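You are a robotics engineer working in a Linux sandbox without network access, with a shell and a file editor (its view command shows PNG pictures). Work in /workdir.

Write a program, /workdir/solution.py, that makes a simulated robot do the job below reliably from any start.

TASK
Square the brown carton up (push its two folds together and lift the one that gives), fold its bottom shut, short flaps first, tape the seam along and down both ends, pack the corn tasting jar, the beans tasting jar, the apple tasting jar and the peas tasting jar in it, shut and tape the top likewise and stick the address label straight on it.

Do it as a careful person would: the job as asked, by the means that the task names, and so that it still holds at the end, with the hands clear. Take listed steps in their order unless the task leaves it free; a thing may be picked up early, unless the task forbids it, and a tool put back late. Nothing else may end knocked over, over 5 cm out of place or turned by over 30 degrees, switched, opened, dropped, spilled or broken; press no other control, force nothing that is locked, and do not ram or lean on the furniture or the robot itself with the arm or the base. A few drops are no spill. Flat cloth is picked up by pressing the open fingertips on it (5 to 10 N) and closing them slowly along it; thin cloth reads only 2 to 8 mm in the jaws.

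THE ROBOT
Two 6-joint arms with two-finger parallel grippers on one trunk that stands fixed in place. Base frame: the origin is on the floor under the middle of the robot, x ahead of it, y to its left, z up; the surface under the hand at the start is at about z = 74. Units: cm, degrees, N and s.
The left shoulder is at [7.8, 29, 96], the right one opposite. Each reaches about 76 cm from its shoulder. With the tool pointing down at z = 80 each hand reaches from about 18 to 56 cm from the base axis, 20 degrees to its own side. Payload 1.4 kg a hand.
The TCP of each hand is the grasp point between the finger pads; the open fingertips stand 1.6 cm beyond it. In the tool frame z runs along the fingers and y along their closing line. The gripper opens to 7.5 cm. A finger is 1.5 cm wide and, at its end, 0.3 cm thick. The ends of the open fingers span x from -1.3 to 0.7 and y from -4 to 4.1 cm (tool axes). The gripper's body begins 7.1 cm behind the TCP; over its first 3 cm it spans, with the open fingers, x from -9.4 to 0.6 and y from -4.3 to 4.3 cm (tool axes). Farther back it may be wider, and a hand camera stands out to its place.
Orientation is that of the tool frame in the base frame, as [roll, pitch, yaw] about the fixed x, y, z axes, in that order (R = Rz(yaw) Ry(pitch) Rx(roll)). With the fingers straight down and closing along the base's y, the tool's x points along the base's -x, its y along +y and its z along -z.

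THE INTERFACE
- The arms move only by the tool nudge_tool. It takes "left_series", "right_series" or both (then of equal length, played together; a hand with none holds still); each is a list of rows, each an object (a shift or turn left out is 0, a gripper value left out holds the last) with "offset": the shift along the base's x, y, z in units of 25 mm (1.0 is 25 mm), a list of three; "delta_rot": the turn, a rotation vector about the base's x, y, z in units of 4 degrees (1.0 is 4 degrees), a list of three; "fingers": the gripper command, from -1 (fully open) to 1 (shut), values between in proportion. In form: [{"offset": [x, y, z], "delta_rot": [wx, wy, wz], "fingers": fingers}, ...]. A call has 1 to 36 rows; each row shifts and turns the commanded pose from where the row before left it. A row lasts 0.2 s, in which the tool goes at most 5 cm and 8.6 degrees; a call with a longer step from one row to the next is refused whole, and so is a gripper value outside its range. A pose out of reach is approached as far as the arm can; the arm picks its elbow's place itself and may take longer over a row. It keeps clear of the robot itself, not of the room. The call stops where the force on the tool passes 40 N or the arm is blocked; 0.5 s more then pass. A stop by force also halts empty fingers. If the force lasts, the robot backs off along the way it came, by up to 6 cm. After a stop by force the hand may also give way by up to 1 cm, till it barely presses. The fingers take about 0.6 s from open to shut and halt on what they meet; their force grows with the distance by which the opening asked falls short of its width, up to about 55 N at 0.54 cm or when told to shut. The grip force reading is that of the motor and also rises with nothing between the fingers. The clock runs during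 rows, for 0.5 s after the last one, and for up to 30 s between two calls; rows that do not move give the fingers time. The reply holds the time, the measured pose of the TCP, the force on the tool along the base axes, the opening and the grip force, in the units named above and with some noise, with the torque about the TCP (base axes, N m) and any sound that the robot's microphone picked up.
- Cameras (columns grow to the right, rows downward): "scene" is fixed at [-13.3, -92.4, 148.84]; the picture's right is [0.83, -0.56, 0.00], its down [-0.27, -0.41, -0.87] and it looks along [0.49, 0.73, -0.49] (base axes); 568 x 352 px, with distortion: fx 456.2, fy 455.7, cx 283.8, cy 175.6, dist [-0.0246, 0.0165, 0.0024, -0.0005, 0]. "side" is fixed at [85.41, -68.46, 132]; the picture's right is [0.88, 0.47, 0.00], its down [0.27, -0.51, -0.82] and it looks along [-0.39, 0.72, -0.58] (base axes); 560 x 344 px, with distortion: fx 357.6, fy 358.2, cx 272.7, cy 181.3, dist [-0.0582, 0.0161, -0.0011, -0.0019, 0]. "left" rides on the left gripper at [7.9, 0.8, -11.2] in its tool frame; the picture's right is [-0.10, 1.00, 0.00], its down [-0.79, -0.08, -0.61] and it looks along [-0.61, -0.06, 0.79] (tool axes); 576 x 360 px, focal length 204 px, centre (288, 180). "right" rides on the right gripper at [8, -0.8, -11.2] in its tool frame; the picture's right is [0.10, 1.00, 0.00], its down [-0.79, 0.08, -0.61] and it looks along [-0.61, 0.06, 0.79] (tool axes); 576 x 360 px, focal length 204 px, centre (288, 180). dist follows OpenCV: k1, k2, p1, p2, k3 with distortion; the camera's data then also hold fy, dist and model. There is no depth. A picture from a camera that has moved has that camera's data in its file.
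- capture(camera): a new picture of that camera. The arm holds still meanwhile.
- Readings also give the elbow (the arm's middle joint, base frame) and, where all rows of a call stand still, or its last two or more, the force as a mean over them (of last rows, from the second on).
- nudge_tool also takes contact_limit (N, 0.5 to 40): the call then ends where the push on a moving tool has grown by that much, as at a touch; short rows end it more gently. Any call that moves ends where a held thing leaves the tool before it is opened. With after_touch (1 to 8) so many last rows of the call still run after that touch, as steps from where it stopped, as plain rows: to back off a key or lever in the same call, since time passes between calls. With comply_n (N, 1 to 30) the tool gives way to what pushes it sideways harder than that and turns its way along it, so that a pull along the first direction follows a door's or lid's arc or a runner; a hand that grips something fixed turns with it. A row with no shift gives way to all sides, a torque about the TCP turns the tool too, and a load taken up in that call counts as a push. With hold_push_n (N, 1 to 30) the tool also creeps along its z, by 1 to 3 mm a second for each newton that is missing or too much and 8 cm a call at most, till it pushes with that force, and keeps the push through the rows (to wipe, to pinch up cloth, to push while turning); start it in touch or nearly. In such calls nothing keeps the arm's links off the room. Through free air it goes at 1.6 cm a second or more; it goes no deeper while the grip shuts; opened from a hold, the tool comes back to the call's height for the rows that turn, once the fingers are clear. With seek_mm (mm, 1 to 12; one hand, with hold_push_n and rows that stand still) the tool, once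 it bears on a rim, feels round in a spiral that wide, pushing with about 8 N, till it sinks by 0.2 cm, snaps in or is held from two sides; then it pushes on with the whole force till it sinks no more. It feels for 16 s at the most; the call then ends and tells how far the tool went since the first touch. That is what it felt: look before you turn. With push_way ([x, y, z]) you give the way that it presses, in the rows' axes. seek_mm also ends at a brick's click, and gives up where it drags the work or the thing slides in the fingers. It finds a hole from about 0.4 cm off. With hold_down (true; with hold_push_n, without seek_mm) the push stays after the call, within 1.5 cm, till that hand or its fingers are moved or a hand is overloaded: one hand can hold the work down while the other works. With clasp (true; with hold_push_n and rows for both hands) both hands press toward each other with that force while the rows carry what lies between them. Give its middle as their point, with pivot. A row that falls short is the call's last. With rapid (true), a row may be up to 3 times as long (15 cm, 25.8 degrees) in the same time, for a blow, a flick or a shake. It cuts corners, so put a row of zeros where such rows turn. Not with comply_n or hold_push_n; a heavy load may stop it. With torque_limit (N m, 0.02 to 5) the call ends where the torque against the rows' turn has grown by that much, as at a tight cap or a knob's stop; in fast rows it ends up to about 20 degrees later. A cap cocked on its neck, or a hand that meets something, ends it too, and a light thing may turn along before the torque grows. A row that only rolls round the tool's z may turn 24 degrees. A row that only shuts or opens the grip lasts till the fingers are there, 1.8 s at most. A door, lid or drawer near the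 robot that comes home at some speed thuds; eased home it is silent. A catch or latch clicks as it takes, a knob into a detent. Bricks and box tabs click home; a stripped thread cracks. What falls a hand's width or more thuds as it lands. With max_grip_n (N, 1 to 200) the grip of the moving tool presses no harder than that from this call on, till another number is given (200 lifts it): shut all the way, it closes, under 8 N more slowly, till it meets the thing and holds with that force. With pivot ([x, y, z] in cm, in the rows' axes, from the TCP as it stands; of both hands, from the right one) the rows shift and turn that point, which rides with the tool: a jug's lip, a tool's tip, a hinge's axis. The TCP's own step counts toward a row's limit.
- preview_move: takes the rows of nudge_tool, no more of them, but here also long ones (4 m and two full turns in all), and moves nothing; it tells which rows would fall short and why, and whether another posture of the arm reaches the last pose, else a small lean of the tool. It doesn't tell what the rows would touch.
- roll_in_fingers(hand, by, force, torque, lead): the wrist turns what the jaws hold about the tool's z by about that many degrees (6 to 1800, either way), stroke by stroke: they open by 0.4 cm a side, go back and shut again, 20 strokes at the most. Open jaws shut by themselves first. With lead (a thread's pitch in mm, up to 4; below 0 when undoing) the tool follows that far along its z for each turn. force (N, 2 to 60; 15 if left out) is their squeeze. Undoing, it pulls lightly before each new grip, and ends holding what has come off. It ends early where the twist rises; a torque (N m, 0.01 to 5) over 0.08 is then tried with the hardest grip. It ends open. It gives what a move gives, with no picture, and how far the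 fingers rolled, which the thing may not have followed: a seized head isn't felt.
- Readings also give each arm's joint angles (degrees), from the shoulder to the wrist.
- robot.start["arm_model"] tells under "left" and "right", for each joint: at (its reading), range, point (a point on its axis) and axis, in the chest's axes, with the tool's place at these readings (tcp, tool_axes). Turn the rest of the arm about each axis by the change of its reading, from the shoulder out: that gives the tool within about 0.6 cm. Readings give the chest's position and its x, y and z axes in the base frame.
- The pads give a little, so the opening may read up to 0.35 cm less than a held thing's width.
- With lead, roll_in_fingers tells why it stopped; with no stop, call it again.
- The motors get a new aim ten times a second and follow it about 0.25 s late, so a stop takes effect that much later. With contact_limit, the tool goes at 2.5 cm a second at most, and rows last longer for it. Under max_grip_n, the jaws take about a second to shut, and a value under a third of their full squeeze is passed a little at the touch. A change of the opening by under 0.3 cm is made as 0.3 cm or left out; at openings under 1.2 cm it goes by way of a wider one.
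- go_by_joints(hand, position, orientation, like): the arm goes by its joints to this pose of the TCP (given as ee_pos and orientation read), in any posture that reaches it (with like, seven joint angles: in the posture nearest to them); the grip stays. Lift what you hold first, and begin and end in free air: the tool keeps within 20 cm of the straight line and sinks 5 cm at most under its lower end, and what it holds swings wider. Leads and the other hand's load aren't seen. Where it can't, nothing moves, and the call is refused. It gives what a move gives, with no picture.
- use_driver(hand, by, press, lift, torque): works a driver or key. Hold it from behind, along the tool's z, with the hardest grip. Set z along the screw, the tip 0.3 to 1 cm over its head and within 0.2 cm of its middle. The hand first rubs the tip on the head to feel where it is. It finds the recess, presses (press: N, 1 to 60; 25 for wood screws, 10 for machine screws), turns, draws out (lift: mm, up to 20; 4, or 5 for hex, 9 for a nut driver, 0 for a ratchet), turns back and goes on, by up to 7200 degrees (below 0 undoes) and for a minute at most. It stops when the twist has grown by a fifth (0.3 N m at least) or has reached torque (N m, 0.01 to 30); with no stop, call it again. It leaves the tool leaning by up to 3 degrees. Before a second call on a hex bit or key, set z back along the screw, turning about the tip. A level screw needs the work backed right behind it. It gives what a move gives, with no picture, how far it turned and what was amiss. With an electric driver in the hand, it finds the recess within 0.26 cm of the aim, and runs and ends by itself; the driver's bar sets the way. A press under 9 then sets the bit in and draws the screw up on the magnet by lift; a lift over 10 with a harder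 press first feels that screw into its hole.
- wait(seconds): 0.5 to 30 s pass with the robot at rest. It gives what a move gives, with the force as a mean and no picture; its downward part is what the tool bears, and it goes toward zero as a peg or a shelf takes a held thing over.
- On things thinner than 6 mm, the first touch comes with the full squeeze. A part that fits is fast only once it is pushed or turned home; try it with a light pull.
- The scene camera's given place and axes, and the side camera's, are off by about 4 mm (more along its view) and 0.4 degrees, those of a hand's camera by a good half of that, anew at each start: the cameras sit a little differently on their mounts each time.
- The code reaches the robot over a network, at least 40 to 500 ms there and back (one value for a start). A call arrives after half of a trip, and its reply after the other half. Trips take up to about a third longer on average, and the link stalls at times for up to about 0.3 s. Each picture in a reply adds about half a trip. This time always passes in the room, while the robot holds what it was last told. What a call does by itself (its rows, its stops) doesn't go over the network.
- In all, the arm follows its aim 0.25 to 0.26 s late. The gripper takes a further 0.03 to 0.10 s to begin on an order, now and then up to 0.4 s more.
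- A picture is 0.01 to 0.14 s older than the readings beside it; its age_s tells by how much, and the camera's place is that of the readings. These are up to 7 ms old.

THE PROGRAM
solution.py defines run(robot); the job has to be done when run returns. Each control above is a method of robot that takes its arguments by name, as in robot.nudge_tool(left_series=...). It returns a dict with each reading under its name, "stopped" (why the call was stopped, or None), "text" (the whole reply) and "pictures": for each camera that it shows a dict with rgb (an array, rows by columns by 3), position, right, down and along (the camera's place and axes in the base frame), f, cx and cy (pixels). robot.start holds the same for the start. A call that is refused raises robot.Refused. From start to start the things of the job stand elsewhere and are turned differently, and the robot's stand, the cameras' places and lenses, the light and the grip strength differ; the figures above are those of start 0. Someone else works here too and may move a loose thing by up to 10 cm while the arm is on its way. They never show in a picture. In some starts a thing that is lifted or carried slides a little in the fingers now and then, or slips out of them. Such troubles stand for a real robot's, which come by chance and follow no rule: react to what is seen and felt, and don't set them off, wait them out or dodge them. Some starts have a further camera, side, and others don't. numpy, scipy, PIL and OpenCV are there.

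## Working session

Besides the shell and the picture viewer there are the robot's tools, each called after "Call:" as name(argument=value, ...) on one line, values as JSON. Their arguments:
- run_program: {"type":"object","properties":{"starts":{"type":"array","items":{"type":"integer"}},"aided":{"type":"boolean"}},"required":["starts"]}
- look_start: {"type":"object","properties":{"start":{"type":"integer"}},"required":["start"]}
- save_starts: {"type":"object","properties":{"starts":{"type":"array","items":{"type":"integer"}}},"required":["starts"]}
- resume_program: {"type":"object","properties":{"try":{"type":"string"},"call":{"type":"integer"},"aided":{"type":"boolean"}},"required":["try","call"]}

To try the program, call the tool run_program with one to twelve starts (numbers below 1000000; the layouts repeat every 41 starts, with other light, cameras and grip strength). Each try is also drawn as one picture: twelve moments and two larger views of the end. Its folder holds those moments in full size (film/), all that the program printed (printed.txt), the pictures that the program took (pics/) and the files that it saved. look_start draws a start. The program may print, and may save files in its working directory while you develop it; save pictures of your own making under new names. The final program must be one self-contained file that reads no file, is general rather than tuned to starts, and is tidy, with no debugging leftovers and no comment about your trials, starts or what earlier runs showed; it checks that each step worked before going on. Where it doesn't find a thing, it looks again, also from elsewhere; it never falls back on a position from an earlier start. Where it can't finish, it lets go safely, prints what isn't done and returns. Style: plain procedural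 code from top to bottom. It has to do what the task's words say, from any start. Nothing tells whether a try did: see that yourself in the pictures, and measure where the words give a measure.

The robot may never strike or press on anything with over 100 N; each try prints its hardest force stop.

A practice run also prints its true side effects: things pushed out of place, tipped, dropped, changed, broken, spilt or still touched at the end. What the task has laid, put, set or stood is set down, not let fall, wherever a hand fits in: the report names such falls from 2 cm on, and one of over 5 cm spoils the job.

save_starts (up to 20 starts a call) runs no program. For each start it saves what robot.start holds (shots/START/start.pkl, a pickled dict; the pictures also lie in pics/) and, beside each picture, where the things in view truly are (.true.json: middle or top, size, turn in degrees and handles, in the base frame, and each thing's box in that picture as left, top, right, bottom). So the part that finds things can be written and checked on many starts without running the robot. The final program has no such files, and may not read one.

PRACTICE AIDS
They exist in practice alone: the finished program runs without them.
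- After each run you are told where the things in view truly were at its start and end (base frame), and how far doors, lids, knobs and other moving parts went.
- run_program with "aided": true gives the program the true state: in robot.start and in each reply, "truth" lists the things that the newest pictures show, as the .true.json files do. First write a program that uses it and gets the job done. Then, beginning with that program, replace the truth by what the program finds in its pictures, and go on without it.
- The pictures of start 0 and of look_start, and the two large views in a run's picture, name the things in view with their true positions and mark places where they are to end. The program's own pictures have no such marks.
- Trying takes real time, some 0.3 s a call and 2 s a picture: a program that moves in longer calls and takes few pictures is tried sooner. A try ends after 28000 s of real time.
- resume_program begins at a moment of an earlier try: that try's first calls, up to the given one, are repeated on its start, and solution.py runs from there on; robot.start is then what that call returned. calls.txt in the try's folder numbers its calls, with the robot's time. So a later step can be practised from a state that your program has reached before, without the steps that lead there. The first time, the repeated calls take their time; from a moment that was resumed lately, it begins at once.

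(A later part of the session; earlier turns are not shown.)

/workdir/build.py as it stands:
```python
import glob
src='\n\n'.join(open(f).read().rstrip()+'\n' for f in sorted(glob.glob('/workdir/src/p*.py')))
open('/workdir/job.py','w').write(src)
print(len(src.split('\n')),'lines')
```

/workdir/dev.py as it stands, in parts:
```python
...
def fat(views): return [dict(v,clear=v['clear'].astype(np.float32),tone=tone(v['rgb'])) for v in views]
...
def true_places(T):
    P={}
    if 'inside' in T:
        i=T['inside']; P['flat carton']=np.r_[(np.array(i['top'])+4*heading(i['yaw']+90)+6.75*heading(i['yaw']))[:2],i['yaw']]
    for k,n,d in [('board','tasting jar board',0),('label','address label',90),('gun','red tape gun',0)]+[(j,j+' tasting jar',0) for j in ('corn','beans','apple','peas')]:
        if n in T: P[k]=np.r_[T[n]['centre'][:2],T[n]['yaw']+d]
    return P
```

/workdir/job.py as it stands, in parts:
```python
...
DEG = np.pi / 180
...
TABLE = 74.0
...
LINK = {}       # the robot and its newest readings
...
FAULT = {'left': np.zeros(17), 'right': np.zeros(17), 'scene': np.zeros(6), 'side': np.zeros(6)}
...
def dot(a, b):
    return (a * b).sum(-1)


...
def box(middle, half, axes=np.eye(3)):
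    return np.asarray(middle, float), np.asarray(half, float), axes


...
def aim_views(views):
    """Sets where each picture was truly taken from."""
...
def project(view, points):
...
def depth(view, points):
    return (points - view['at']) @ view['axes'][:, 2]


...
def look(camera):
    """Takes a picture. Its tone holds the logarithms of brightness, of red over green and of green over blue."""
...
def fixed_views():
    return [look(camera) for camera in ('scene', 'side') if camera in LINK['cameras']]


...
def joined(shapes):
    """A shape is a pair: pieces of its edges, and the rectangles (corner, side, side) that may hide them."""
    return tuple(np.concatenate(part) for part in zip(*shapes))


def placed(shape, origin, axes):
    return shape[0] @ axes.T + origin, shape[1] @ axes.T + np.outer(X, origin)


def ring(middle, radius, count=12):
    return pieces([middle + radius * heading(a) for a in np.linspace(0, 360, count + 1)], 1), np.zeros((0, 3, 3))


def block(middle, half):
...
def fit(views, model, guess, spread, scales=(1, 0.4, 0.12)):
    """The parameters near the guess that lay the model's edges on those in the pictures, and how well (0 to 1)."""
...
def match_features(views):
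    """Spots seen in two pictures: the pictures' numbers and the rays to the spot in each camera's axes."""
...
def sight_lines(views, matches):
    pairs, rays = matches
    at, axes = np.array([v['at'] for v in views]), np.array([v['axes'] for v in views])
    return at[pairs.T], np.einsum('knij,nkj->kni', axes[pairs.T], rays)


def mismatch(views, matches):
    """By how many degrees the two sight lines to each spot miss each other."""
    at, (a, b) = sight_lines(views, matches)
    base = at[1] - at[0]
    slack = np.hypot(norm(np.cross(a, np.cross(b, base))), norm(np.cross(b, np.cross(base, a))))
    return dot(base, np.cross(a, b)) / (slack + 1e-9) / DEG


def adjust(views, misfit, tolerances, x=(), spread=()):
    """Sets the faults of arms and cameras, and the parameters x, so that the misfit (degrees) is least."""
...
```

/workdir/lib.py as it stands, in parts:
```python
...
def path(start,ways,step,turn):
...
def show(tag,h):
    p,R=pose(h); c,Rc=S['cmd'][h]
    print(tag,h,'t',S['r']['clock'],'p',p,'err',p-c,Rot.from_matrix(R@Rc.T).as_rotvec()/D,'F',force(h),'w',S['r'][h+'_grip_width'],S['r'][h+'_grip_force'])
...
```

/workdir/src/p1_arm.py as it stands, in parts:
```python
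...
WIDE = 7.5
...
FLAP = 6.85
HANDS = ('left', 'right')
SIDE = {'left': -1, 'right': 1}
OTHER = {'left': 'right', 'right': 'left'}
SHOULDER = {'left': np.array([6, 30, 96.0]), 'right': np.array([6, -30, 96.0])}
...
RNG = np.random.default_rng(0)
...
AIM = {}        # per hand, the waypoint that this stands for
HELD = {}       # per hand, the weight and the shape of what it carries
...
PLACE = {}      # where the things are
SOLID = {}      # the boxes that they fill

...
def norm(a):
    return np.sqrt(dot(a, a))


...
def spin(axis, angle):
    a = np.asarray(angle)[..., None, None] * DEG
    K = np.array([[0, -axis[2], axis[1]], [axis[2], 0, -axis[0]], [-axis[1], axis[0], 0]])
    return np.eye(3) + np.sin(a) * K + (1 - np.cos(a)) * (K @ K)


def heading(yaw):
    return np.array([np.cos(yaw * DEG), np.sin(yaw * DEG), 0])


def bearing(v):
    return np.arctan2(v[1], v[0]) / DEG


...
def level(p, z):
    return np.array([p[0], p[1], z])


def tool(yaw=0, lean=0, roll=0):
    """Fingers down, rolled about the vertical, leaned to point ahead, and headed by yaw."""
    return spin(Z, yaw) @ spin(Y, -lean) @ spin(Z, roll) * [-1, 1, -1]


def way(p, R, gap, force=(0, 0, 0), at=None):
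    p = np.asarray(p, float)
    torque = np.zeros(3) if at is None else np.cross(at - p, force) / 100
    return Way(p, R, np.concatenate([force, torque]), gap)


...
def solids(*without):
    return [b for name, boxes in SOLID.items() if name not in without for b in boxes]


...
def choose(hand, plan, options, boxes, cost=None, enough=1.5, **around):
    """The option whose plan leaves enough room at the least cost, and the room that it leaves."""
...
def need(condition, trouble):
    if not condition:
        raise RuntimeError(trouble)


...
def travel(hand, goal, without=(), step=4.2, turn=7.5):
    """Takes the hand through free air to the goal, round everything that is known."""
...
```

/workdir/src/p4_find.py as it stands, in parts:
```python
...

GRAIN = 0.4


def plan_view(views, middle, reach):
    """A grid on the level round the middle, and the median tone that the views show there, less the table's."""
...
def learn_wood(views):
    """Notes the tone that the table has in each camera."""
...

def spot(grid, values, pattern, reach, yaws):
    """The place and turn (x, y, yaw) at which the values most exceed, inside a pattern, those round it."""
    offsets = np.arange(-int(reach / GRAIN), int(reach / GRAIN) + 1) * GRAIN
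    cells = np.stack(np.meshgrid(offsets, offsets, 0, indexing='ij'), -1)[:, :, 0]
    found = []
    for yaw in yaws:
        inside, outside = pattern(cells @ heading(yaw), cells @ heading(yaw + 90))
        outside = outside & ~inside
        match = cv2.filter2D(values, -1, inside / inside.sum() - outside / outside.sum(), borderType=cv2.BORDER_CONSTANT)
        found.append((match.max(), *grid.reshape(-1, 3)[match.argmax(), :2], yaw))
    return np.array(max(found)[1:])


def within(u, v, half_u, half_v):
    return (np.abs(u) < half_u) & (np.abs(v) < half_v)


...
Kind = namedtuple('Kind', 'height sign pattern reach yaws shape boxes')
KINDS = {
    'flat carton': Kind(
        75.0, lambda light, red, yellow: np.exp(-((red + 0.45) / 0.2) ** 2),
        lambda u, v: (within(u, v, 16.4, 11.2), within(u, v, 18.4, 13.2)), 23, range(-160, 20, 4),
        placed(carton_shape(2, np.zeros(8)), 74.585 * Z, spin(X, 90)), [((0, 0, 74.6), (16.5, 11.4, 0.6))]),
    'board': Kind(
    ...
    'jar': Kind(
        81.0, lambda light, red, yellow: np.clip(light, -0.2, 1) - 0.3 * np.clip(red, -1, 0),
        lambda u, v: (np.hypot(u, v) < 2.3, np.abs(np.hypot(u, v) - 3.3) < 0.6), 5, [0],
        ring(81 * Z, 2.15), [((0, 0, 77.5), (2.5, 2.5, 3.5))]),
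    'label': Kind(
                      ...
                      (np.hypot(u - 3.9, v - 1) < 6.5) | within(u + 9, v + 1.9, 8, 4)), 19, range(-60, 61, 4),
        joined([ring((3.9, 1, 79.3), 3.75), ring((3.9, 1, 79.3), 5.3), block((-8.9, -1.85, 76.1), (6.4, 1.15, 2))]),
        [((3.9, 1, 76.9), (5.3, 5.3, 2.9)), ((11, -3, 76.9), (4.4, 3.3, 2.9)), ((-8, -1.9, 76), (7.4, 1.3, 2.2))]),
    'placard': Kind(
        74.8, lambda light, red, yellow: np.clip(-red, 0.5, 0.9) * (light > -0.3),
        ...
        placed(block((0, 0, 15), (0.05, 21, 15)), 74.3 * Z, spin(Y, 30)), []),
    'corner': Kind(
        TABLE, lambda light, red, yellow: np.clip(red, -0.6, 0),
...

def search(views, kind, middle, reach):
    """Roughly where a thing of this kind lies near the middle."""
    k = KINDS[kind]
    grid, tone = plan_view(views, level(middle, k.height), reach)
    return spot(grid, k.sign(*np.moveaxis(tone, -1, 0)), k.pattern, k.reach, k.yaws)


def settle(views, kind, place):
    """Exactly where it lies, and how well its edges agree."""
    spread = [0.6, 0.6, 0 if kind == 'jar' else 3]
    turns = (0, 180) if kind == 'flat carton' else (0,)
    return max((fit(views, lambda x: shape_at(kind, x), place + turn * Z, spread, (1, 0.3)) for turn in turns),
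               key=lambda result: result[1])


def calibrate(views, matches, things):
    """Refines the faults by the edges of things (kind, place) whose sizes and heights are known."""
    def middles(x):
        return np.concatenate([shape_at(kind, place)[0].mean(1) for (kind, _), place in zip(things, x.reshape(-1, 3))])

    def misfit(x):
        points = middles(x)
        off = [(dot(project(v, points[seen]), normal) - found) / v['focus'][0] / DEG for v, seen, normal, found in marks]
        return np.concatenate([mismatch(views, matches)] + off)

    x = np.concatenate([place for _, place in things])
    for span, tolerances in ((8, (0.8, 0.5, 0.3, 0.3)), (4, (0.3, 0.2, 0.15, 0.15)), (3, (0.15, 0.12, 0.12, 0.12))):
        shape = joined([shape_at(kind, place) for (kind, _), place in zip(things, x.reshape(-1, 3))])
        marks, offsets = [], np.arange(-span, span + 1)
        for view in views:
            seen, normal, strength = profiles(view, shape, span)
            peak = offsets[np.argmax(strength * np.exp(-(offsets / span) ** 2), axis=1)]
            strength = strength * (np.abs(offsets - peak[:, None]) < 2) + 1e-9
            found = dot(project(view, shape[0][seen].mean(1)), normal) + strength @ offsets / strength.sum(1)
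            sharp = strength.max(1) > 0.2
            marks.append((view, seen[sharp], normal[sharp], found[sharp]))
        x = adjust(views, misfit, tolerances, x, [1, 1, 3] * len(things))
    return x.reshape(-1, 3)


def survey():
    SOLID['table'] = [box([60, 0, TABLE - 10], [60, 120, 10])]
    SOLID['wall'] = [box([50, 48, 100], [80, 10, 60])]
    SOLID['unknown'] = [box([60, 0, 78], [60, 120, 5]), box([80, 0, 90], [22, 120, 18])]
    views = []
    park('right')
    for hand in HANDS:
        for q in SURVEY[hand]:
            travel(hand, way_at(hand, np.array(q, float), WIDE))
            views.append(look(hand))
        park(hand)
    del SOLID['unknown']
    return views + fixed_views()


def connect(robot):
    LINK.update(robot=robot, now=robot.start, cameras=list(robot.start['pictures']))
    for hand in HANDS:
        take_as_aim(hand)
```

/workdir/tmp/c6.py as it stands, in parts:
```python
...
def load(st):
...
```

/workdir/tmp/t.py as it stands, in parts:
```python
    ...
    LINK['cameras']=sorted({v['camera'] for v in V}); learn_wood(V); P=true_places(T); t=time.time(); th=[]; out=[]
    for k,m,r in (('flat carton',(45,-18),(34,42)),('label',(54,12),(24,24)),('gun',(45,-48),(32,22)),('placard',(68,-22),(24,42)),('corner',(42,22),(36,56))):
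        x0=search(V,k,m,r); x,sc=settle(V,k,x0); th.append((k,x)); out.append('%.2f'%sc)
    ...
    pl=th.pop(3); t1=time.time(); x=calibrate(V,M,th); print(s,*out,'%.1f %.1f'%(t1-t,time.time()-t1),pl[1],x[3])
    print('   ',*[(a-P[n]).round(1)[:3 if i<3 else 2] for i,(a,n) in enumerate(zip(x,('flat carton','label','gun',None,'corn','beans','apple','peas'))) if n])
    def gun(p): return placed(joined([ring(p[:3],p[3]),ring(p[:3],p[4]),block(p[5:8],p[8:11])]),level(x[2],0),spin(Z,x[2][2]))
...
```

```bash
cd /workdir && python3 - <<'E'
s=open('src/p4_find.py').read()
a=s.index("def spot("); b=s.index("def within")
s=s[:a]+s[b:]
a=s.index("def search("); b=s.index("def settle")
s=s[:a]+'''def search(views, kind, middle, reach):
    """Roughly where (x, y, yaw) near the middle the sign of this kind of thing stands out most in its pattern."""
    height, sign, pattern, size, yaws = KINDS[kind][:5]
    grid, tone = plan_view(views, level(middle, height), np.add(reach, size))
    values, rim = sign(*np.moveaxis(tone, -1, 0)).astype(np.float32), int(size / GRAIN)
    cells = grid[:2 * rim + 1, :2 * rim + 1] - grid[rim, rim]
    places = grid[rim:-rim, rim:-rim, :2].reshape(-1, 2)
    found = []
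    for yaw in yaws:
        inside, around = pattern(cells @ heading(yaw), cells @ heading(yaw + 90))
        around = around & ~inside
        match = cv2.matchTemplate(values, (inside / inside.sum() - around / around.sum()).astype(np.float32), cv2.TM_CCORR)
        found.append((match.max(), *places[match.argmax()], yaw))
    return np.array(max(found)[1:])


'''+s[b:]
s=s.replace("np.exp(-((red + 0.45) / 0.2) ** 2),","np.interp(red, [-0.9, -0.45, -0.1], [0, 1, -0.5]) * (light > -0.4),")
s=s.replace("joined([ring((3.9, 1, 79.3), 3.75), ring((3.9, 1, 79.3), 5.3), block((-8.9, -1.85, 76.1), (6.4, 1.15, 2))])","joined([ring((3.7, 0.9, 79.2), 3.82), ring((3.7, 0.9, 79.2), 5.53), block((-8.8, -1.85, 76.3), (6.45, 1, 2))])")
open('src/p4_find.py','w').write(s)
s=open('tmp/t.py').read()
s=s.replace("(('flat carton',(45,-18),(34,42)),('label',(54,12),(24,24)),('gun',(45,-48),(32,22)),('placard',(68,-22),(24,42)),('corner',(42,22),(36,56)))","(('flat carton',(43,-18),(20,24)),('label',(54,12),(20,22)),('gun',(45,-48),(18,16)),('placard',(66,-22),(18,22)),('corner',(23,54),(16,20)))")
s=s.replace("    print('   ',*[(a-P[n])","    N=('flat carton','label','gun',None,'corn','beans','apple','peas'); m=np.mean([a-P[n] for a,n in zip(x,N) if n],0)*[1,1,0]\n    print('   ',m[:2],*[(a-m-P[n])")
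s=s[:s.index("    p=fit(V")]+'''    at,(a,b)=sight_lines(V,M); n=np.cross(b,np.cross(a,b)); Q=at[0]+a*(dot(at[1]-at[0],n)/dot(a,n))[:,None]; Q=Q[(abs(mismatch(V,M))<.15)&(norm(np.cross(a,b))>.15)]
    Q=(Q-level(pl[1],74))@spin(Z,pl[1][2]); Q=Q[(abs(Q[:,1])<21)&(Q[:,2]>8)&(Q[:,0]>0)&(Q[:,0]<25)]; l=np.median(np.arctan2(Q[:,0],Q[:,2]))/DEG
    print('    ',g,round(l,1),np.percentile(Q[:,2],95).round(1)); pickle.dump((dict(FAULT),x),open('tmp/g_%d.pkl'%s,'wb'))
'''
open('tmp/t.py','w').write(s)
E
python3 build.py; python3 tmp/t.py
```

```text
862 lines
0 0.41 0.45 0.49 0.39 0.56 0.43 0.37 0.42 0.43 4.0 0.7 [72.32 -1.47  4.2 ] [31.84 50.3  -0.33]
    [-0.01  0.26] [-0.2 -0.1 -0.2] [0.1 0.1 1.2] [ 0.1 -0.1 -0.2] [0.  0.1] [-0.4  0.1] [-0.1  0.2] [ 0.4 -0.1]
     [ 3.67  0.92 79.24  3.78  5.52 -8.71 -1.84 76.39  6.32  1.    1.9 ] 33.4 25.3
3 0.43 0.49 0.52 0.20 0.57 0.47 0.42 0.43 0.46 3.7 0.8 [60.75 -1.7  21.62] [23.22 53.68 -3.97]
    [-0.28  0.32] [ 0.  -0.1 -0.4] [-0.2  0.1  1.3] [ 0.2 -0.1  0.7] [-0.2  0.1] [ 0.3 -0.2] [-0.1 -0. ] [-0.   0.2]
     [ 3.73  0.88 79.17  3.82  5.57 -8.82 -1.83 76.32  6.44  1.02  1.98] 37.0 25.5
9 0.45 0.51 0.55 0.23 0.57 0.40 0.42 0.43 0.45 3.4 0.7 [ 74.83   1.54 -30.25] [27.15 52.23 -6.15]
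    [0.22 0.06] [-0.2 -0.  -0.3] [ 0.2 -0.   0.1] [-0.3 -0.1 -0.2] [0.3 0.1] [-0.3  0.1] [0.2 0. ] [ 0.1 -0. ]
     [ 3.67  0.89 79.27  3.83  5.54 -8.79 -1.92 76.51  6.45  0.91  1.83] 26.6 23.9
13 0.42 0.53 0.48 0.20 0.55 0.42 0.45 0.41 0.45 3.5 0.7 [ 73.65 -14.34  28.42] [11.32 56.66  5.95]
    [-0.5   0.35] [-0.1  0.1 -0.2] [0.1 0.1 0.7] [ 0.1 -0.   0.8] [0.1 0. ] [-0.1 -0.2] [-0.   0.3] [-0.  -0.3]
     [ 3.74  0.82 79.08  3.82  5.52 -8.8  -1.88 76.75  6.44  0.95  1.55] 11.3 24.2
19 0.46 0.56 0.47 0.54 0.62 0.46 0.48 0.45 0.48 3.2 0.6 [ 62.81 -30.61  -9.56] [23.4  43.61 -5.9 ]
    [-0.27  0.12] [-0.1  0.  -0.5] [ 0.1  0.1 -0.4] [ 0.1 -0.1  0.7] [ 0.2 -0.3] [-0.3 -0.2] [-0.   0.3] [0.1 0.2]
     [ 3.71  0.94 79.23  3.83  5.54 -8.85 -1.85 76.2   6.44  0.95  2.11] 31.0 25.7
34 0.37 0.42 0.41 0.17 0.59 0.41 0.41 0.43 0.42 3.1 0.8 [68.89 -6.71 34.97] [31.73 42.1  -3.94]
    [-0.41  0.14] [ 0.1 -0.1 -0.6] [-0.1  0.   0.8] [-0.   0.   0.4] [0.  0.1] [ 0.1 -0.4] [-0. -0.] [-0.1  0.4]
     [ 3.73  0.87 79.15  3.81  5.52 -8.83 -1.76 76.79  6.5   1.05  1.46] 8.7 25.4
36 0.44 0.46 0.52 0.38 0.60 0.46 0.40 0.41 0.41 3.7 0.8 [ 68.71 -24.01 -16.27] [26.16 58.53  2.27]
    [ 0.42 -0.09] [ 0.2 -0.  -0.3] [ 0.2  0.1 -0.2] [-0.1 -0.   0.3] [-0.2  0.3] [-0.1 -0.5] [0.1 0.1] [-0.   0.1]
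     [ 3.73  0.87 79.13  3.84  5.52 -8.71 -1.86 76.33  6.37  0.97  1.93] 31.9 23.1
```

```bash
cd /workdir && python3 - <<'E'
s=open('src/p4_find.py').read()
a=s.index("    'placard': Kind("); b=s.index("    'corner': Kind(")
s=s[:a]+s[b:]
b=s.index("def survey")
s=s[:b]+'''def placard_box(views, matches):
    """The leaning placard at the back of the table, from the spots on it that two pictures show."""
    at, (a, b) = sight_lines(views, matches)
    across = np.cross(b, np.cross(a, b))
    spots = at[0] + a * (dot(at[1] - at[0], across) / (dot(a, across) + 1e-9))[:, None] - TABLE * Z
    sure = (np.abs(mismatch(views, matches)) < 0.15) & (norm(across) > 0.15)
    spots = spots[sure & (np.abs(spots - [80, -20, 17]) < [32, 45, 11]).all(1)]
    need(len(spots) > 10, 'the back of the table is not seen')
    found = []
    for yaw in range(-45, 46):
        local = spots @ spin(Z, yaw) @ spin(Y, 31)
        close = np.exp(-((local[:, :1] - local[:, 0]) / 0.6) ** 2)
        found.append((close.sum(1).max(), yaw, local[close[close.sum(1).argmax()] > 0.2]))
    _, yaw, local = max(found)
    axes, (low, high) = spin(Z, yaw) @ spin(Y, 31), np.percentile(local[:, 1], [2, 98])
    plane = np.median(local[:, 0])
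    middle = [plane + 3, (low + high) / 2, plane * np.tan(31 * DEG) + 15]
    return box(axes @ middle + TABLE * Z, [3, max(23, 44 - (high - low) / 2), 16], axes)


'''+s[b:]
open('src/p4_find.py','w').write(s)
E
python3 build.py; cat > tmp/t2.py <<'E'
import sys; sys.path.insert(0,'/workdir')
from dev import *
ims=[]; E={}
for s in (0,3,9,13,19,34,36):
    V,T=pickle.load(open('runs/067_start%d/survey.pkl'%s,'rb')); V=fat(V); _,M=pickle.load(open('tmp/f_%d.pkl'%s,'rb')); F,x=pickle.load(open('tmp/g_%d.pkl'%s,'rb')); FAULT.update(F); aim_views(V)
    LINK['cameras']=sorted({v['camera'] for v in V}); learn_wood(V); P=true_places(T); m=np.mean([a-P[n] for a,n in zip(x,('flat carton','label','gun'))],0)
    c,h,A=placard_box(V,M); print(s,(c-3*A[:,0]-15*A[:,2]).round(1),round(bearing(A[:,0])),h[1].round())
    v=[v for v in V if v['camera']=='scene'][0]; im=v['rgb'][:,:,::-1].copy()
    for a,b in project(v,placed(block(-3*X,h*[0.01,1,1]),c,A)[0]).astype(int): cv2.line(im,a,b,(0,255,0))
    ims.append(cv2.resize(im,(340,210)))
    for name,sh in (('a',ring(81*Z,2.15)),('b',joined([ring(81*Z,2.15),ring(80.8*Z,2.5)])),('c',ring(80.8*Z,2.5)),('d',joined([ring(81*Z,1.75),ring(81*Z,2.15),ring(80.8*Z,2.5)])),('e',None)):
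        for j in ('corn','beans','apple','peas'):
            x0=search(V,'jar',P[j]+.13,3)
            if sh is None:
                job.GRAIN=0.1; y=search(V,'jar',x0,.6); job.GRAIN=.4
            else: y=fit(V,lambda p:placed(sh,level(p,0),np.eye(3)),x0[:2],[.4,.4],(.5,))[0]
            E.setdefault(name,[]).append(norm((y[:2]-(P[j]+m)[:2])))
for k,e in E.items(): print(k,np.mean(e),np.max(e))
cv2.imwrite('tmp/m.png',np.vstack([np.hstack(ims[:4]),np.hstack(ims[3:])]))
E
python3 tmp/t2.py
```

```text
878 lines
0 [73.9 -8.8 74. ] 4 27.0
3 [ 67.4 -14.3  74. ] -14 29.0
9 [66.4 -8.6 74. ] -14 28.0
13 [64.4 -7.3 74. ] 11 28.0
19 [ 63.4 -27.3  74. ] -10 27.0
34 [ 70.7 -35.6  74. ] 10 26.0
36 [ 72.5 -12.5  74. ] -18 27.0
a 0.29973893754460657 0.5306510505973693
b 0.22705746194922088 0.5263844797363645
c 0.1930137341603337 0.5430872628668816
d 0.20494574011651837 0.4812454176132587
e 0.18844410305669118 0.5665761202808836
```

View /workdir/tmp/m.png

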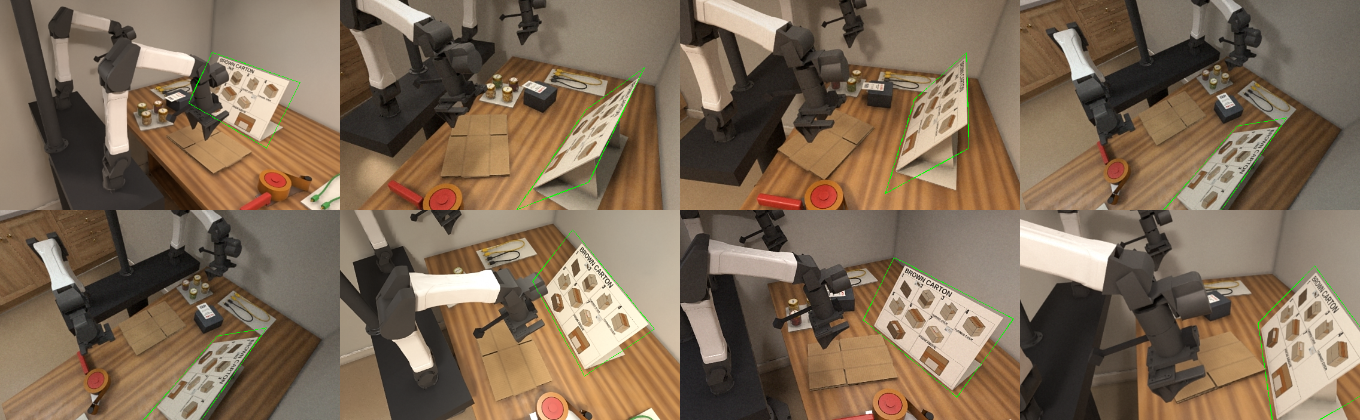

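```bash
cd /workdir && python3 - <<'E'
s=open('src/p4_find.py').read()
s=s.replace("max(23, 44 - (high - low) / 2)","max(22.5, 41 - (high - low) / 2)")
s=s.replace("        ring(81 * Z, 2.15), [","        joined([ring(81 * Z, 1.75), ring(81 * Z, 2.15), ring(80.8 * Z, 2.5)]), [")
s=s.replace("def search(views, kind, middle, reach):","def search(views, kind, middle, reach, taken=()):")
s=s.replace("    found = []\n    for yaw in yaws:\n        inside, around","    barred = sum(norm(places - place[:2]) < 4 for place in taken)\n    found = []\n    for yaw in yaws:\n        inside, around")
s=s.replace("""        match = cv2.matchTemplate(values, (inside / inside.sum() - around / around.sum()).astype(np.float32), cv2.TM_CCORR)
""","""        weights = (inside / inside.sum() - around / around.sum()).astype(np.float32)
        match = cv2.matchTemplate(values, weights, cv2.TM_CCORR).ravel() - 9 * barred
""")
a=s.index("def connect")
s=s[:a]+'''def kind_of(name):
    return 'jar' if name in JARS else name


def note(name, place):
    axes = spin(Z, place[2])
    PLACE[name] = np.array(place, float)
    SOLID[name] = [box(level(place, 0) + axes @ middle, half, axes) for middle, half in KINDS[kind_of(name)].boxes]


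def name_jars(views, places):
    """The places in the order of JARS: the peas' lid is greenest, the beans' reddest, the corn's the yellower left."""
    tones = [plan_view(views, level(place, KINDS['jar'].height), 1.8)[1].mean((0, 1)) for place in places]
    peas, *rest, beans = sorted(range(4), key=lambda k: tones[k][1])
    apple, corn = sorted(rest, key=lambda k: tones[k][2])
    return [places[k] for k in (corn, beans, apple, peas)]


def find_things(views):
    matches = match_features(views)
    adjust(views, lambda _: mismatch(views, matches), (3, 3, 2, 1.5, 1, 0.7, 0.5, 0.35, 0.25, 0.2) + (0.15,) * 5)
    learn_wood(views)
    things = []
    for kind, middle, reach in (('corner', (23, 54), 20), ('flat carton', (43, -18), 24), ('label', (54, 12), 22),
                                ('gun', (45, -48), 19), ('board', (37, 16), (16, 22))):
        place, score = settle(views, kind, search(views, kind, middle, reach))
        need(score > 0.25 or kind in ('corner', 'board'), 'the %s is not found' % kind)
        things.append((kind, place))
    board, jars = things[-1][1], []
    for _ in JARS:
        label = [things[2][1] + along * heading(things[2][1][2]) for along in (-3, 0, 3)]
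        place, score = settle(views, 'jar', search(views, 'jar', board, 15, jars + label))
        need(score > 0.2, 'a jar is not found')
        jars.append(place)
    corner, *places = calibrate(views, matches, things + [('jar', place) for place in name_jars(views, jars)])
    for name, place in zip(('flat carton', 'label', 'gun', 'board') + JARS, places):
        note(name, place)
    PLACE['corner'], axes = corner, spin(Z, corner[2])
    SOLID['wall'] = [box(level(corner, 100) + 9 * axes[:, 1], [100, 10, 60], axes)]
    SOLID['placard'] = [placard_box(views, matches)]


def on_table(points):
    """How far the points lie behind the table's front edge."""
    return (points - level(PLACE['corner'], 0)) @ heading(PLACE['corner'][2])


def glance(hand, target, far=28, turn=0):
    """A picture of the target from the hand's camera, from a place so far off and turned round it."""
    ahead, now = bearing(target - SHOULDER[hand]) + turn, AIM[hand]

    def plan(side, slope, roll):
        R = tool(ahead + side, 72 - slope, roll)
        return [way(target - R @ ([7.9, 0, -11.2] + far * spin(Y, -22) @ Z), R, now.gap if hand in HELD else WIDE)]

    def cost(side, slope, roll):
        return (abs(side) + abs(slope - 55) + abs(roll) / 2) / 100

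    best, _ = choose(hand, plan, product((-40, -20, 0, 20, 40), (30, 42, 55, 68), (-40, 0, 40)), solids(), cost,
                     enough=3, other=[AIM[OTHER[hand]]])
    travel(hand, plan(*best)[0])
    return look(hand)


def look_again(name, hand):
    """Finds a thing anew, first from where the hand is; True if neither the thing nor the hand has moved."""
    kind, before = kind_of(name), PLACE[name]
    taken = [PLACE[jar] for jar in JARS if jar != name and jar in PLACE and kind == 'jar']
    views = [look(hand)]
    for turn in (0, 35, -35, None):
        place, score = settle(views, kind, search(views, kind, before, 13, taken))
        if score > 0.28:
            note(name, place)
            return turn == 0 and norm((place - before) * [1, 1, 0.2]) < 1.5
        need(turn is not None, 'the %s is lost from sight' % kind)
        views += [glance(hand, level(before, KINDS[kind].height), 32, turn)] + (fixed_views() if turn == 0 else [])


'''+s[a:]
s=s.replace("GRAIN = 0.4\n","GRAIN = 0.4     # of the grids on which things are searched for\n").replace("]}\n\n\nGRAIN","]}\nGRAIN")
open('src/p4_find.py','w').write(s)
s=open('src/p1_arm.py').read()
s=s.replace("HANDS = (","JARS = ('corn', 'beans', 'apple', 'peas')\nHANDS = (",1)
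s=s.replace("SOLID = {} ","CARTON = {}     # how the carton stands, and its state: x, y, yaw, corner angle and the open end's four folds\nSOLID = {} ",1)
open('src/p1_arm.py','w').write(s)
E
python3 build.py; cat > tmp/t.py <<'E'
import sys; sys.path.insert(0,'/workdir')
from dev import *
S={}
for s in (0,3,9,13,19,34,36):
    V,T=pickle.load(open('runs/067_start%d/survey.pkl'%s,'rb')); V=fat(V)
    for k in FAULT: FAULT[k]=FAULT[k]*0
    LINK['cameras']=sorted({v['camera'] for v in V}); P=true_places(T); t=time.time(); find_things(V)
    m=np.mean([PLACE[n]-P[n] for n in P],0)*[1,1,0]; print(s,round(time.time()-t),m[:2],*[(PLACE[n]-m-P[n]).round(1)[:2 if n in JARS else 3] for n in P])
    pickle.dump((dict(FAULT),dict(PLACE),dict(SOLID)),open('tmp/g_%d.pkl'%s,'wb'))
    for n in ('gun','label','corn','apple','beans'):
        k=kind_of(n); c=level(PLACE[n],KINDS[k].height)
        for v in V[:20]:
            u=project(v,c)
            if depth(v,c)<40 and abs(u[0]-288)<200 and 30<u[1]<130:
                x,sc=settle([v],k,search([v],k,PLACE[n]+RNG.normal(0,3,3),13,[PLACE[j] for j in JARS if j!=n]))
                S.setdefault(k,[]).append((norm((x-PLACE[n])*[1,1,.2]),sc,settle([v],k,PLACE[n]+[-4,-5,0])[1]))
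for k,e in S.items():
    e=np.array(e); ok=e[:,0]<1; print(k,len(e),'bad',e[~ok,1],'err',np.percentile(e[ok,0],[50,90]),'score',np.percentile(e[ok,1],[0,10,50]),'false',np.percentile(e[:,2],[50,90,100]))
E
python3 tmp/t.py
```

```text
958 lines
0 7 [0.01 0.25] [-0.2 -0.1 -0.2] [-0.1  0.1 -0.2] [0.1 0.1 1.1] [ 0.  -0.1 -0.3] [-0.1 -0.1] [0. 0.] [0.  0.1] [0.1 0.1]
3 6 [-0.34  0.35] [ 0.1 -0.1 -0.4] [-0.1  0.1 -0. ] [-0.2  0.   1.4] [ 0.3 -0.1  0.6] [-8.8  8.9] [-0.  0.] [-0. -0.] [ 8.8 -8.8]
9 5 [0.28 0.09] [-0.3 -0.1 -0.3] [  0.  -0. 180.] [ 0.1 -0.1  0.1] [-0.3 -0.1 -0.2] [0.2 0.1] [0.1 0.1] [0.1 0. ] [ 0.1 -0. ]Traceback (most recent call last):
  File "/workdir/tmp/t.py", line 7, in <module>
    LINK['cameras']=sorted({v['camera'] for v in V}); P=true_places(T); t=time.time(); find_things(V)
                                                                                       ~~~~~~~~~~~^^^
  File "/workdir/job.py", line 908, in find_things
    need(score > 0.2, 'a jar is not found')
    ~~~~^^^^^^^^^^^^^^^^^^^^^^^^^^^^^^^^^^^
  File "/workdir/job.py", line 288, in need
    raise RuntimeError(trouble)
RuntimeError: a jar is not found
```

```bash
cd /workdir && cat > tmp/t2.py <<'E'
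import sys; sys.path.insert(0,'/workdir')
from dev import *
E={}
for s in (0,3,9,13,19,34,36):
    V,T=pickle.load(open('runs/067_start%d/survey.pkl'%s,'rb')); V=fat(V); F=pickle.load(open('tmp/f_%d.pkl'%s,'rb'))[0]; FAULT.update(F); aim_views(V)
    LINK['cameras']=sorted({v['camera'] for v in V}); learn_wood(V); P=true_places(T); o=[]
    for j in JARS:
        c=search(V,'jar',P[j],2); g,t=plan_view(V,level(c,76.5),1.4); o.append(t.mean((0,1))[1:].round(2))
        g,t=plan_view(V,level(c,81),2.4); o.append(t[abs(norm(g-level(c,81))-1.8)<.3].mean(0)[1:].round(2))
    print(s,*o[::2],'|',*o[1::2])
    for W in [V]+[[v] for v in V[:20] if depth(v,level(P['board'],81))<40 and (abs(project(v,level(P['board'],81))-[288,80])<[200,40]).all()]:
        g,t=plan_view(W,level(P['board'],81),22); l,r,y=np.moveaxis(t,-1,0); R=norm(g[:25,:25]-g[12,12]); d=np.array([norm(g-level(P[j],81)) for j in JARS])
        for n,(val,i,a) in enumerate([(np.clip(l,-.2,1)-.3*np.clip(r,-1,0),R<2.3,abs(R-3.3)<.6),(-y,R<1.7,abs(R-2.35)<.3),(.5*np.clip(l,-.2,1)-y,R<1.8,abs(R-2.5)<.4),(np.clip(l,-.2,1)-y,R<1.8,abs(R-2.6)<.5),(.5*np.clip(l,-.2,1)-y-.3*r,R<1.8,abs(R-2.5)<.4)]):
            m=cv2.filter2D(val,-1,i/i.sum()-a/a.sum()); E.setdefault((n,len(W)>1),[]).append(min(m[k<1.5].max() for k in d)/m[d.min(0)>3].max())
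for k,e in E.items(): print(k,np.sort(e)[:7])
E
python3 tmp/t2.py
```

```text
0 [-0.26  0.13] [-0.02 -0.38] [-0.31 -0.07] [-0.81 -0.04] | [-0.58 -0.17] [-0.48 -0.31] [-0.58 -0.26] [-0.75 -0.2 ]
3 [-0.3   0.08] [-0.03 -0.32] [-0.36 -0.09] [-0.76 -0.05] | [-0.73 -0.27] [-0.5  -0.43] [-0.66 -0.33] [-0.77 -0.25]
9 [-0.37 -0.02] [-0.06 -0.32] [-0.4  -0.15] [-0.79  0.03] | [-0.54 -0.19] [-0.51 -0.34] [-0.56 -0.27] [-0.79 -0.24]
13 [-0.33  0.07] [ 0.02 -0.39] [-0.38 -0.05] [-0.79  0.06] | [-0.5  -0.11] [-0.41 -0.31] [-0.51 -0.19] [-0.79 -0.2 ]
19 [-0.39  0.04] [-0.03 -0.36] [-0.37 -0.1 ] [-0.7  -0.02] | [-0.56 -0.09] [-0.41 -0.31] [-0.52 -0.23] [-0.73 -0.13]
34 [-0.33  0.08] [ 0.04 -0.38] [-0.41 -0.12] [-0.82  0.13] | [-0.6  -0.15] [-0.54 -0.41] [-0.7  -0.28] [-0.82 -0.27]
36 [-0.26  0.12] [ 0.12 -0.34] [-0.39 -0.15] [-0.92 -0.01] | [-0.62 -0.13] [-0.46 -0.36] [-0.5  -0.18] [-0.77 -0.18]
(0, True) [0.75 0.83 1.   1.02 1.06 1.26 1.3 ]
(1, True) [1.02 1.07 1.24 1.36 1.52 1.54 1.7 ]
(2, True) [1.14 1.32 1.33 1.44 1.46 1.51 2.19]
(3, True) [1.22 1.28 1.29 1.3  1.31 1.56 2.06]
(4, True) [1.02 1.24 1.28 1.31 1.42 1.46 2.13]
(0, False) [0.   0.04 0.19 0.33 0.35 0.4  0.45]
(1, False) [0.   0.02 0.2  0.4  0.44 0.54 0.62]
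(2, False) [-0.02  0.    0.02  0.35  0.39  0.45  0.49]
(3, False) [-0.05  0.    0.09  0.35  0.37  0.5   0.58]
(4, False) [-0.02  0.    0.03  0.3   0.37  0.41  0.46]
```

```bash
cd /workdir && python3 - <<'E'
s=open('src/p4_find.py').read()
s=s.replace("np.clip(light, -0.2, 1) - 0.3 * np.clip(red, -1, 0),","0.5 * np.clip(light, -0.2, 1) - yellow,").replace("(np.hypot(u, v) < 2.3, np.abs(np.hypot(u, v) - 3.3) < 0.6), 5,","(np.hypot(u, v) < 1.8, np.abs(np.hypot(u, v) - 2.5) < 0.4), 4,")
s=s.replace("level(place, KINDS['jar'].height), 1.8)","level(place, TABLE + 2.5), 1.4)")
s=s.replace("the peas' lid is greenest, the beans' reddest, the corn's the yellower left.","peas are greenest, beans reddest, and corn is yellower than apple.")
s=s.replace('''def calibrate(''','''def locate(views, kind, middle, reach, taken=(), tries=3):
    """The best fitting of the likeliest few places, and its score."""
    taken, found = list(taken), []
    for _ in range(tries):
        taken.append(search(views, kind, middle, reach, taken))
        found.append(settle(views, kind, taken[-1]))
        if found[-1][1] > 0.36:
            break
    return max(found, key=lambda result: result[1])


def calibrate(''')
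s=s.replace("settle(views, kind, search(views, kind, middle, reach))","locate(views, kind, middle, reach)")
s=s.replace("""        label = [things[2][1] + along * heading(things[2][1][2]) for along in (-3, 0, 3)]
        place, score = settle(views, 'jar', search(views, 'jar', board, 15, jars + label))
""","""        place, score = locate(views, 'jar', board, 15, jars, tries=6)
""")
s=s.replace("settle(views, kind, search(views, kind, before, 13, taken))","locate(views, kind, before, 13, taken)")
open('src/p4_find.py','w').write(s)
s=open('tmp/t.py').read()
s=s.replace("settle([v],k,search([v],k,PLACE[n]+RNG.normal(0,3,3),13,[PLACE[j] for j in JARS if j!=n]))","locate([v],k,PLACE[n]+RNG.normal(0,3,3),13,[PLACE[j] for j in JARS if j!=n])")
open('tmp/t.py','w').write(s)
E
python3 build.py; python3 tmp/t.py
```

```text
968 lines
0 7 [0.03 0.24] [-0.2 -0.1 -0.2] [-0.1  0.1 -0.2] [0.1 0.1 1.1] [ 0.  -0.1 -0.2] [-0.  -0.1] [0. 0.] [0.  0.1] [0.1 0.1]
3 6 [-0.34  0.35] [ 0.1 -0.1 -0.4] [-0.1  0.1 -0. ] [-0.2  0.   1.4] [ 0.3 -0.1  0.6] [-0.   0.1] [0. 0.] [-0. -0.] [0. 0.]
9 6 [0.28 0.09] [-0.3 -0.1 -0.3] [  0.  -0. 180.] [ 0.1 -0.1  0.1] [-0.3 -0.1 -0.2] [0.2 0.1] [0.1 0.1] [0.1 0. ] [ 0.1 -0. ]
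13 6 [-0.56  0.52] [-0.1 -0.1 -0.2] [ -0.1   0.  179.9] [ 0.  -0.1  0.5] [ 0.1 -0.2  0.8] [-0.   0.1] [-0.   0.1] [0.  0.1] [ 0.1 -0. ]
19 6 [-0.21  0.22] [-0.1 -0.1 -0.5] [-0.1  0.   0.2] [ 0.1 -0.  -0.6] [ 0.  -0.1  0.5] [0.1 0.1] [0.  0.1] [-0.   0.1] [0. 0.]
34 6 [-0.41  0.2 ] [ 0.2 -0.1 -0.6] [ -0.1   0.1 179.6] [-0.1 -0.   0.7] [ 0.  -0.   0.5] [0. 0.] [0. 0.] [-0.1  0. ] [0.1 0. ]
36 6 [ 0.47 -0.04] [ 0.1 -0.1 -0.3] [-0.1  0.  -0. ] [ 0.1 -0.   0.4] [-0.1 -0.1  0.3] [0.1 0.1] [-0.2 -0.1] [0.1 0.1] [-0. -0.]
gun 13 bad [0.52 0.53 0.54 0.48 0.47] err [0.15 0.25] score [0.59 0.59 0.64] false [0.19 0.27 0.3 ]
label 14 bad [0.26] err [0.17 0.59] score [0.52 0.53 0.58] false [0.22 0.25 0.28]
jar 45 bad [0.29 0.31 0.27 0.3  0.24 0.27] err [0.12 0.26] score [0.37 0.39 0.47] false [0.18 0.27 0.3 ]
```

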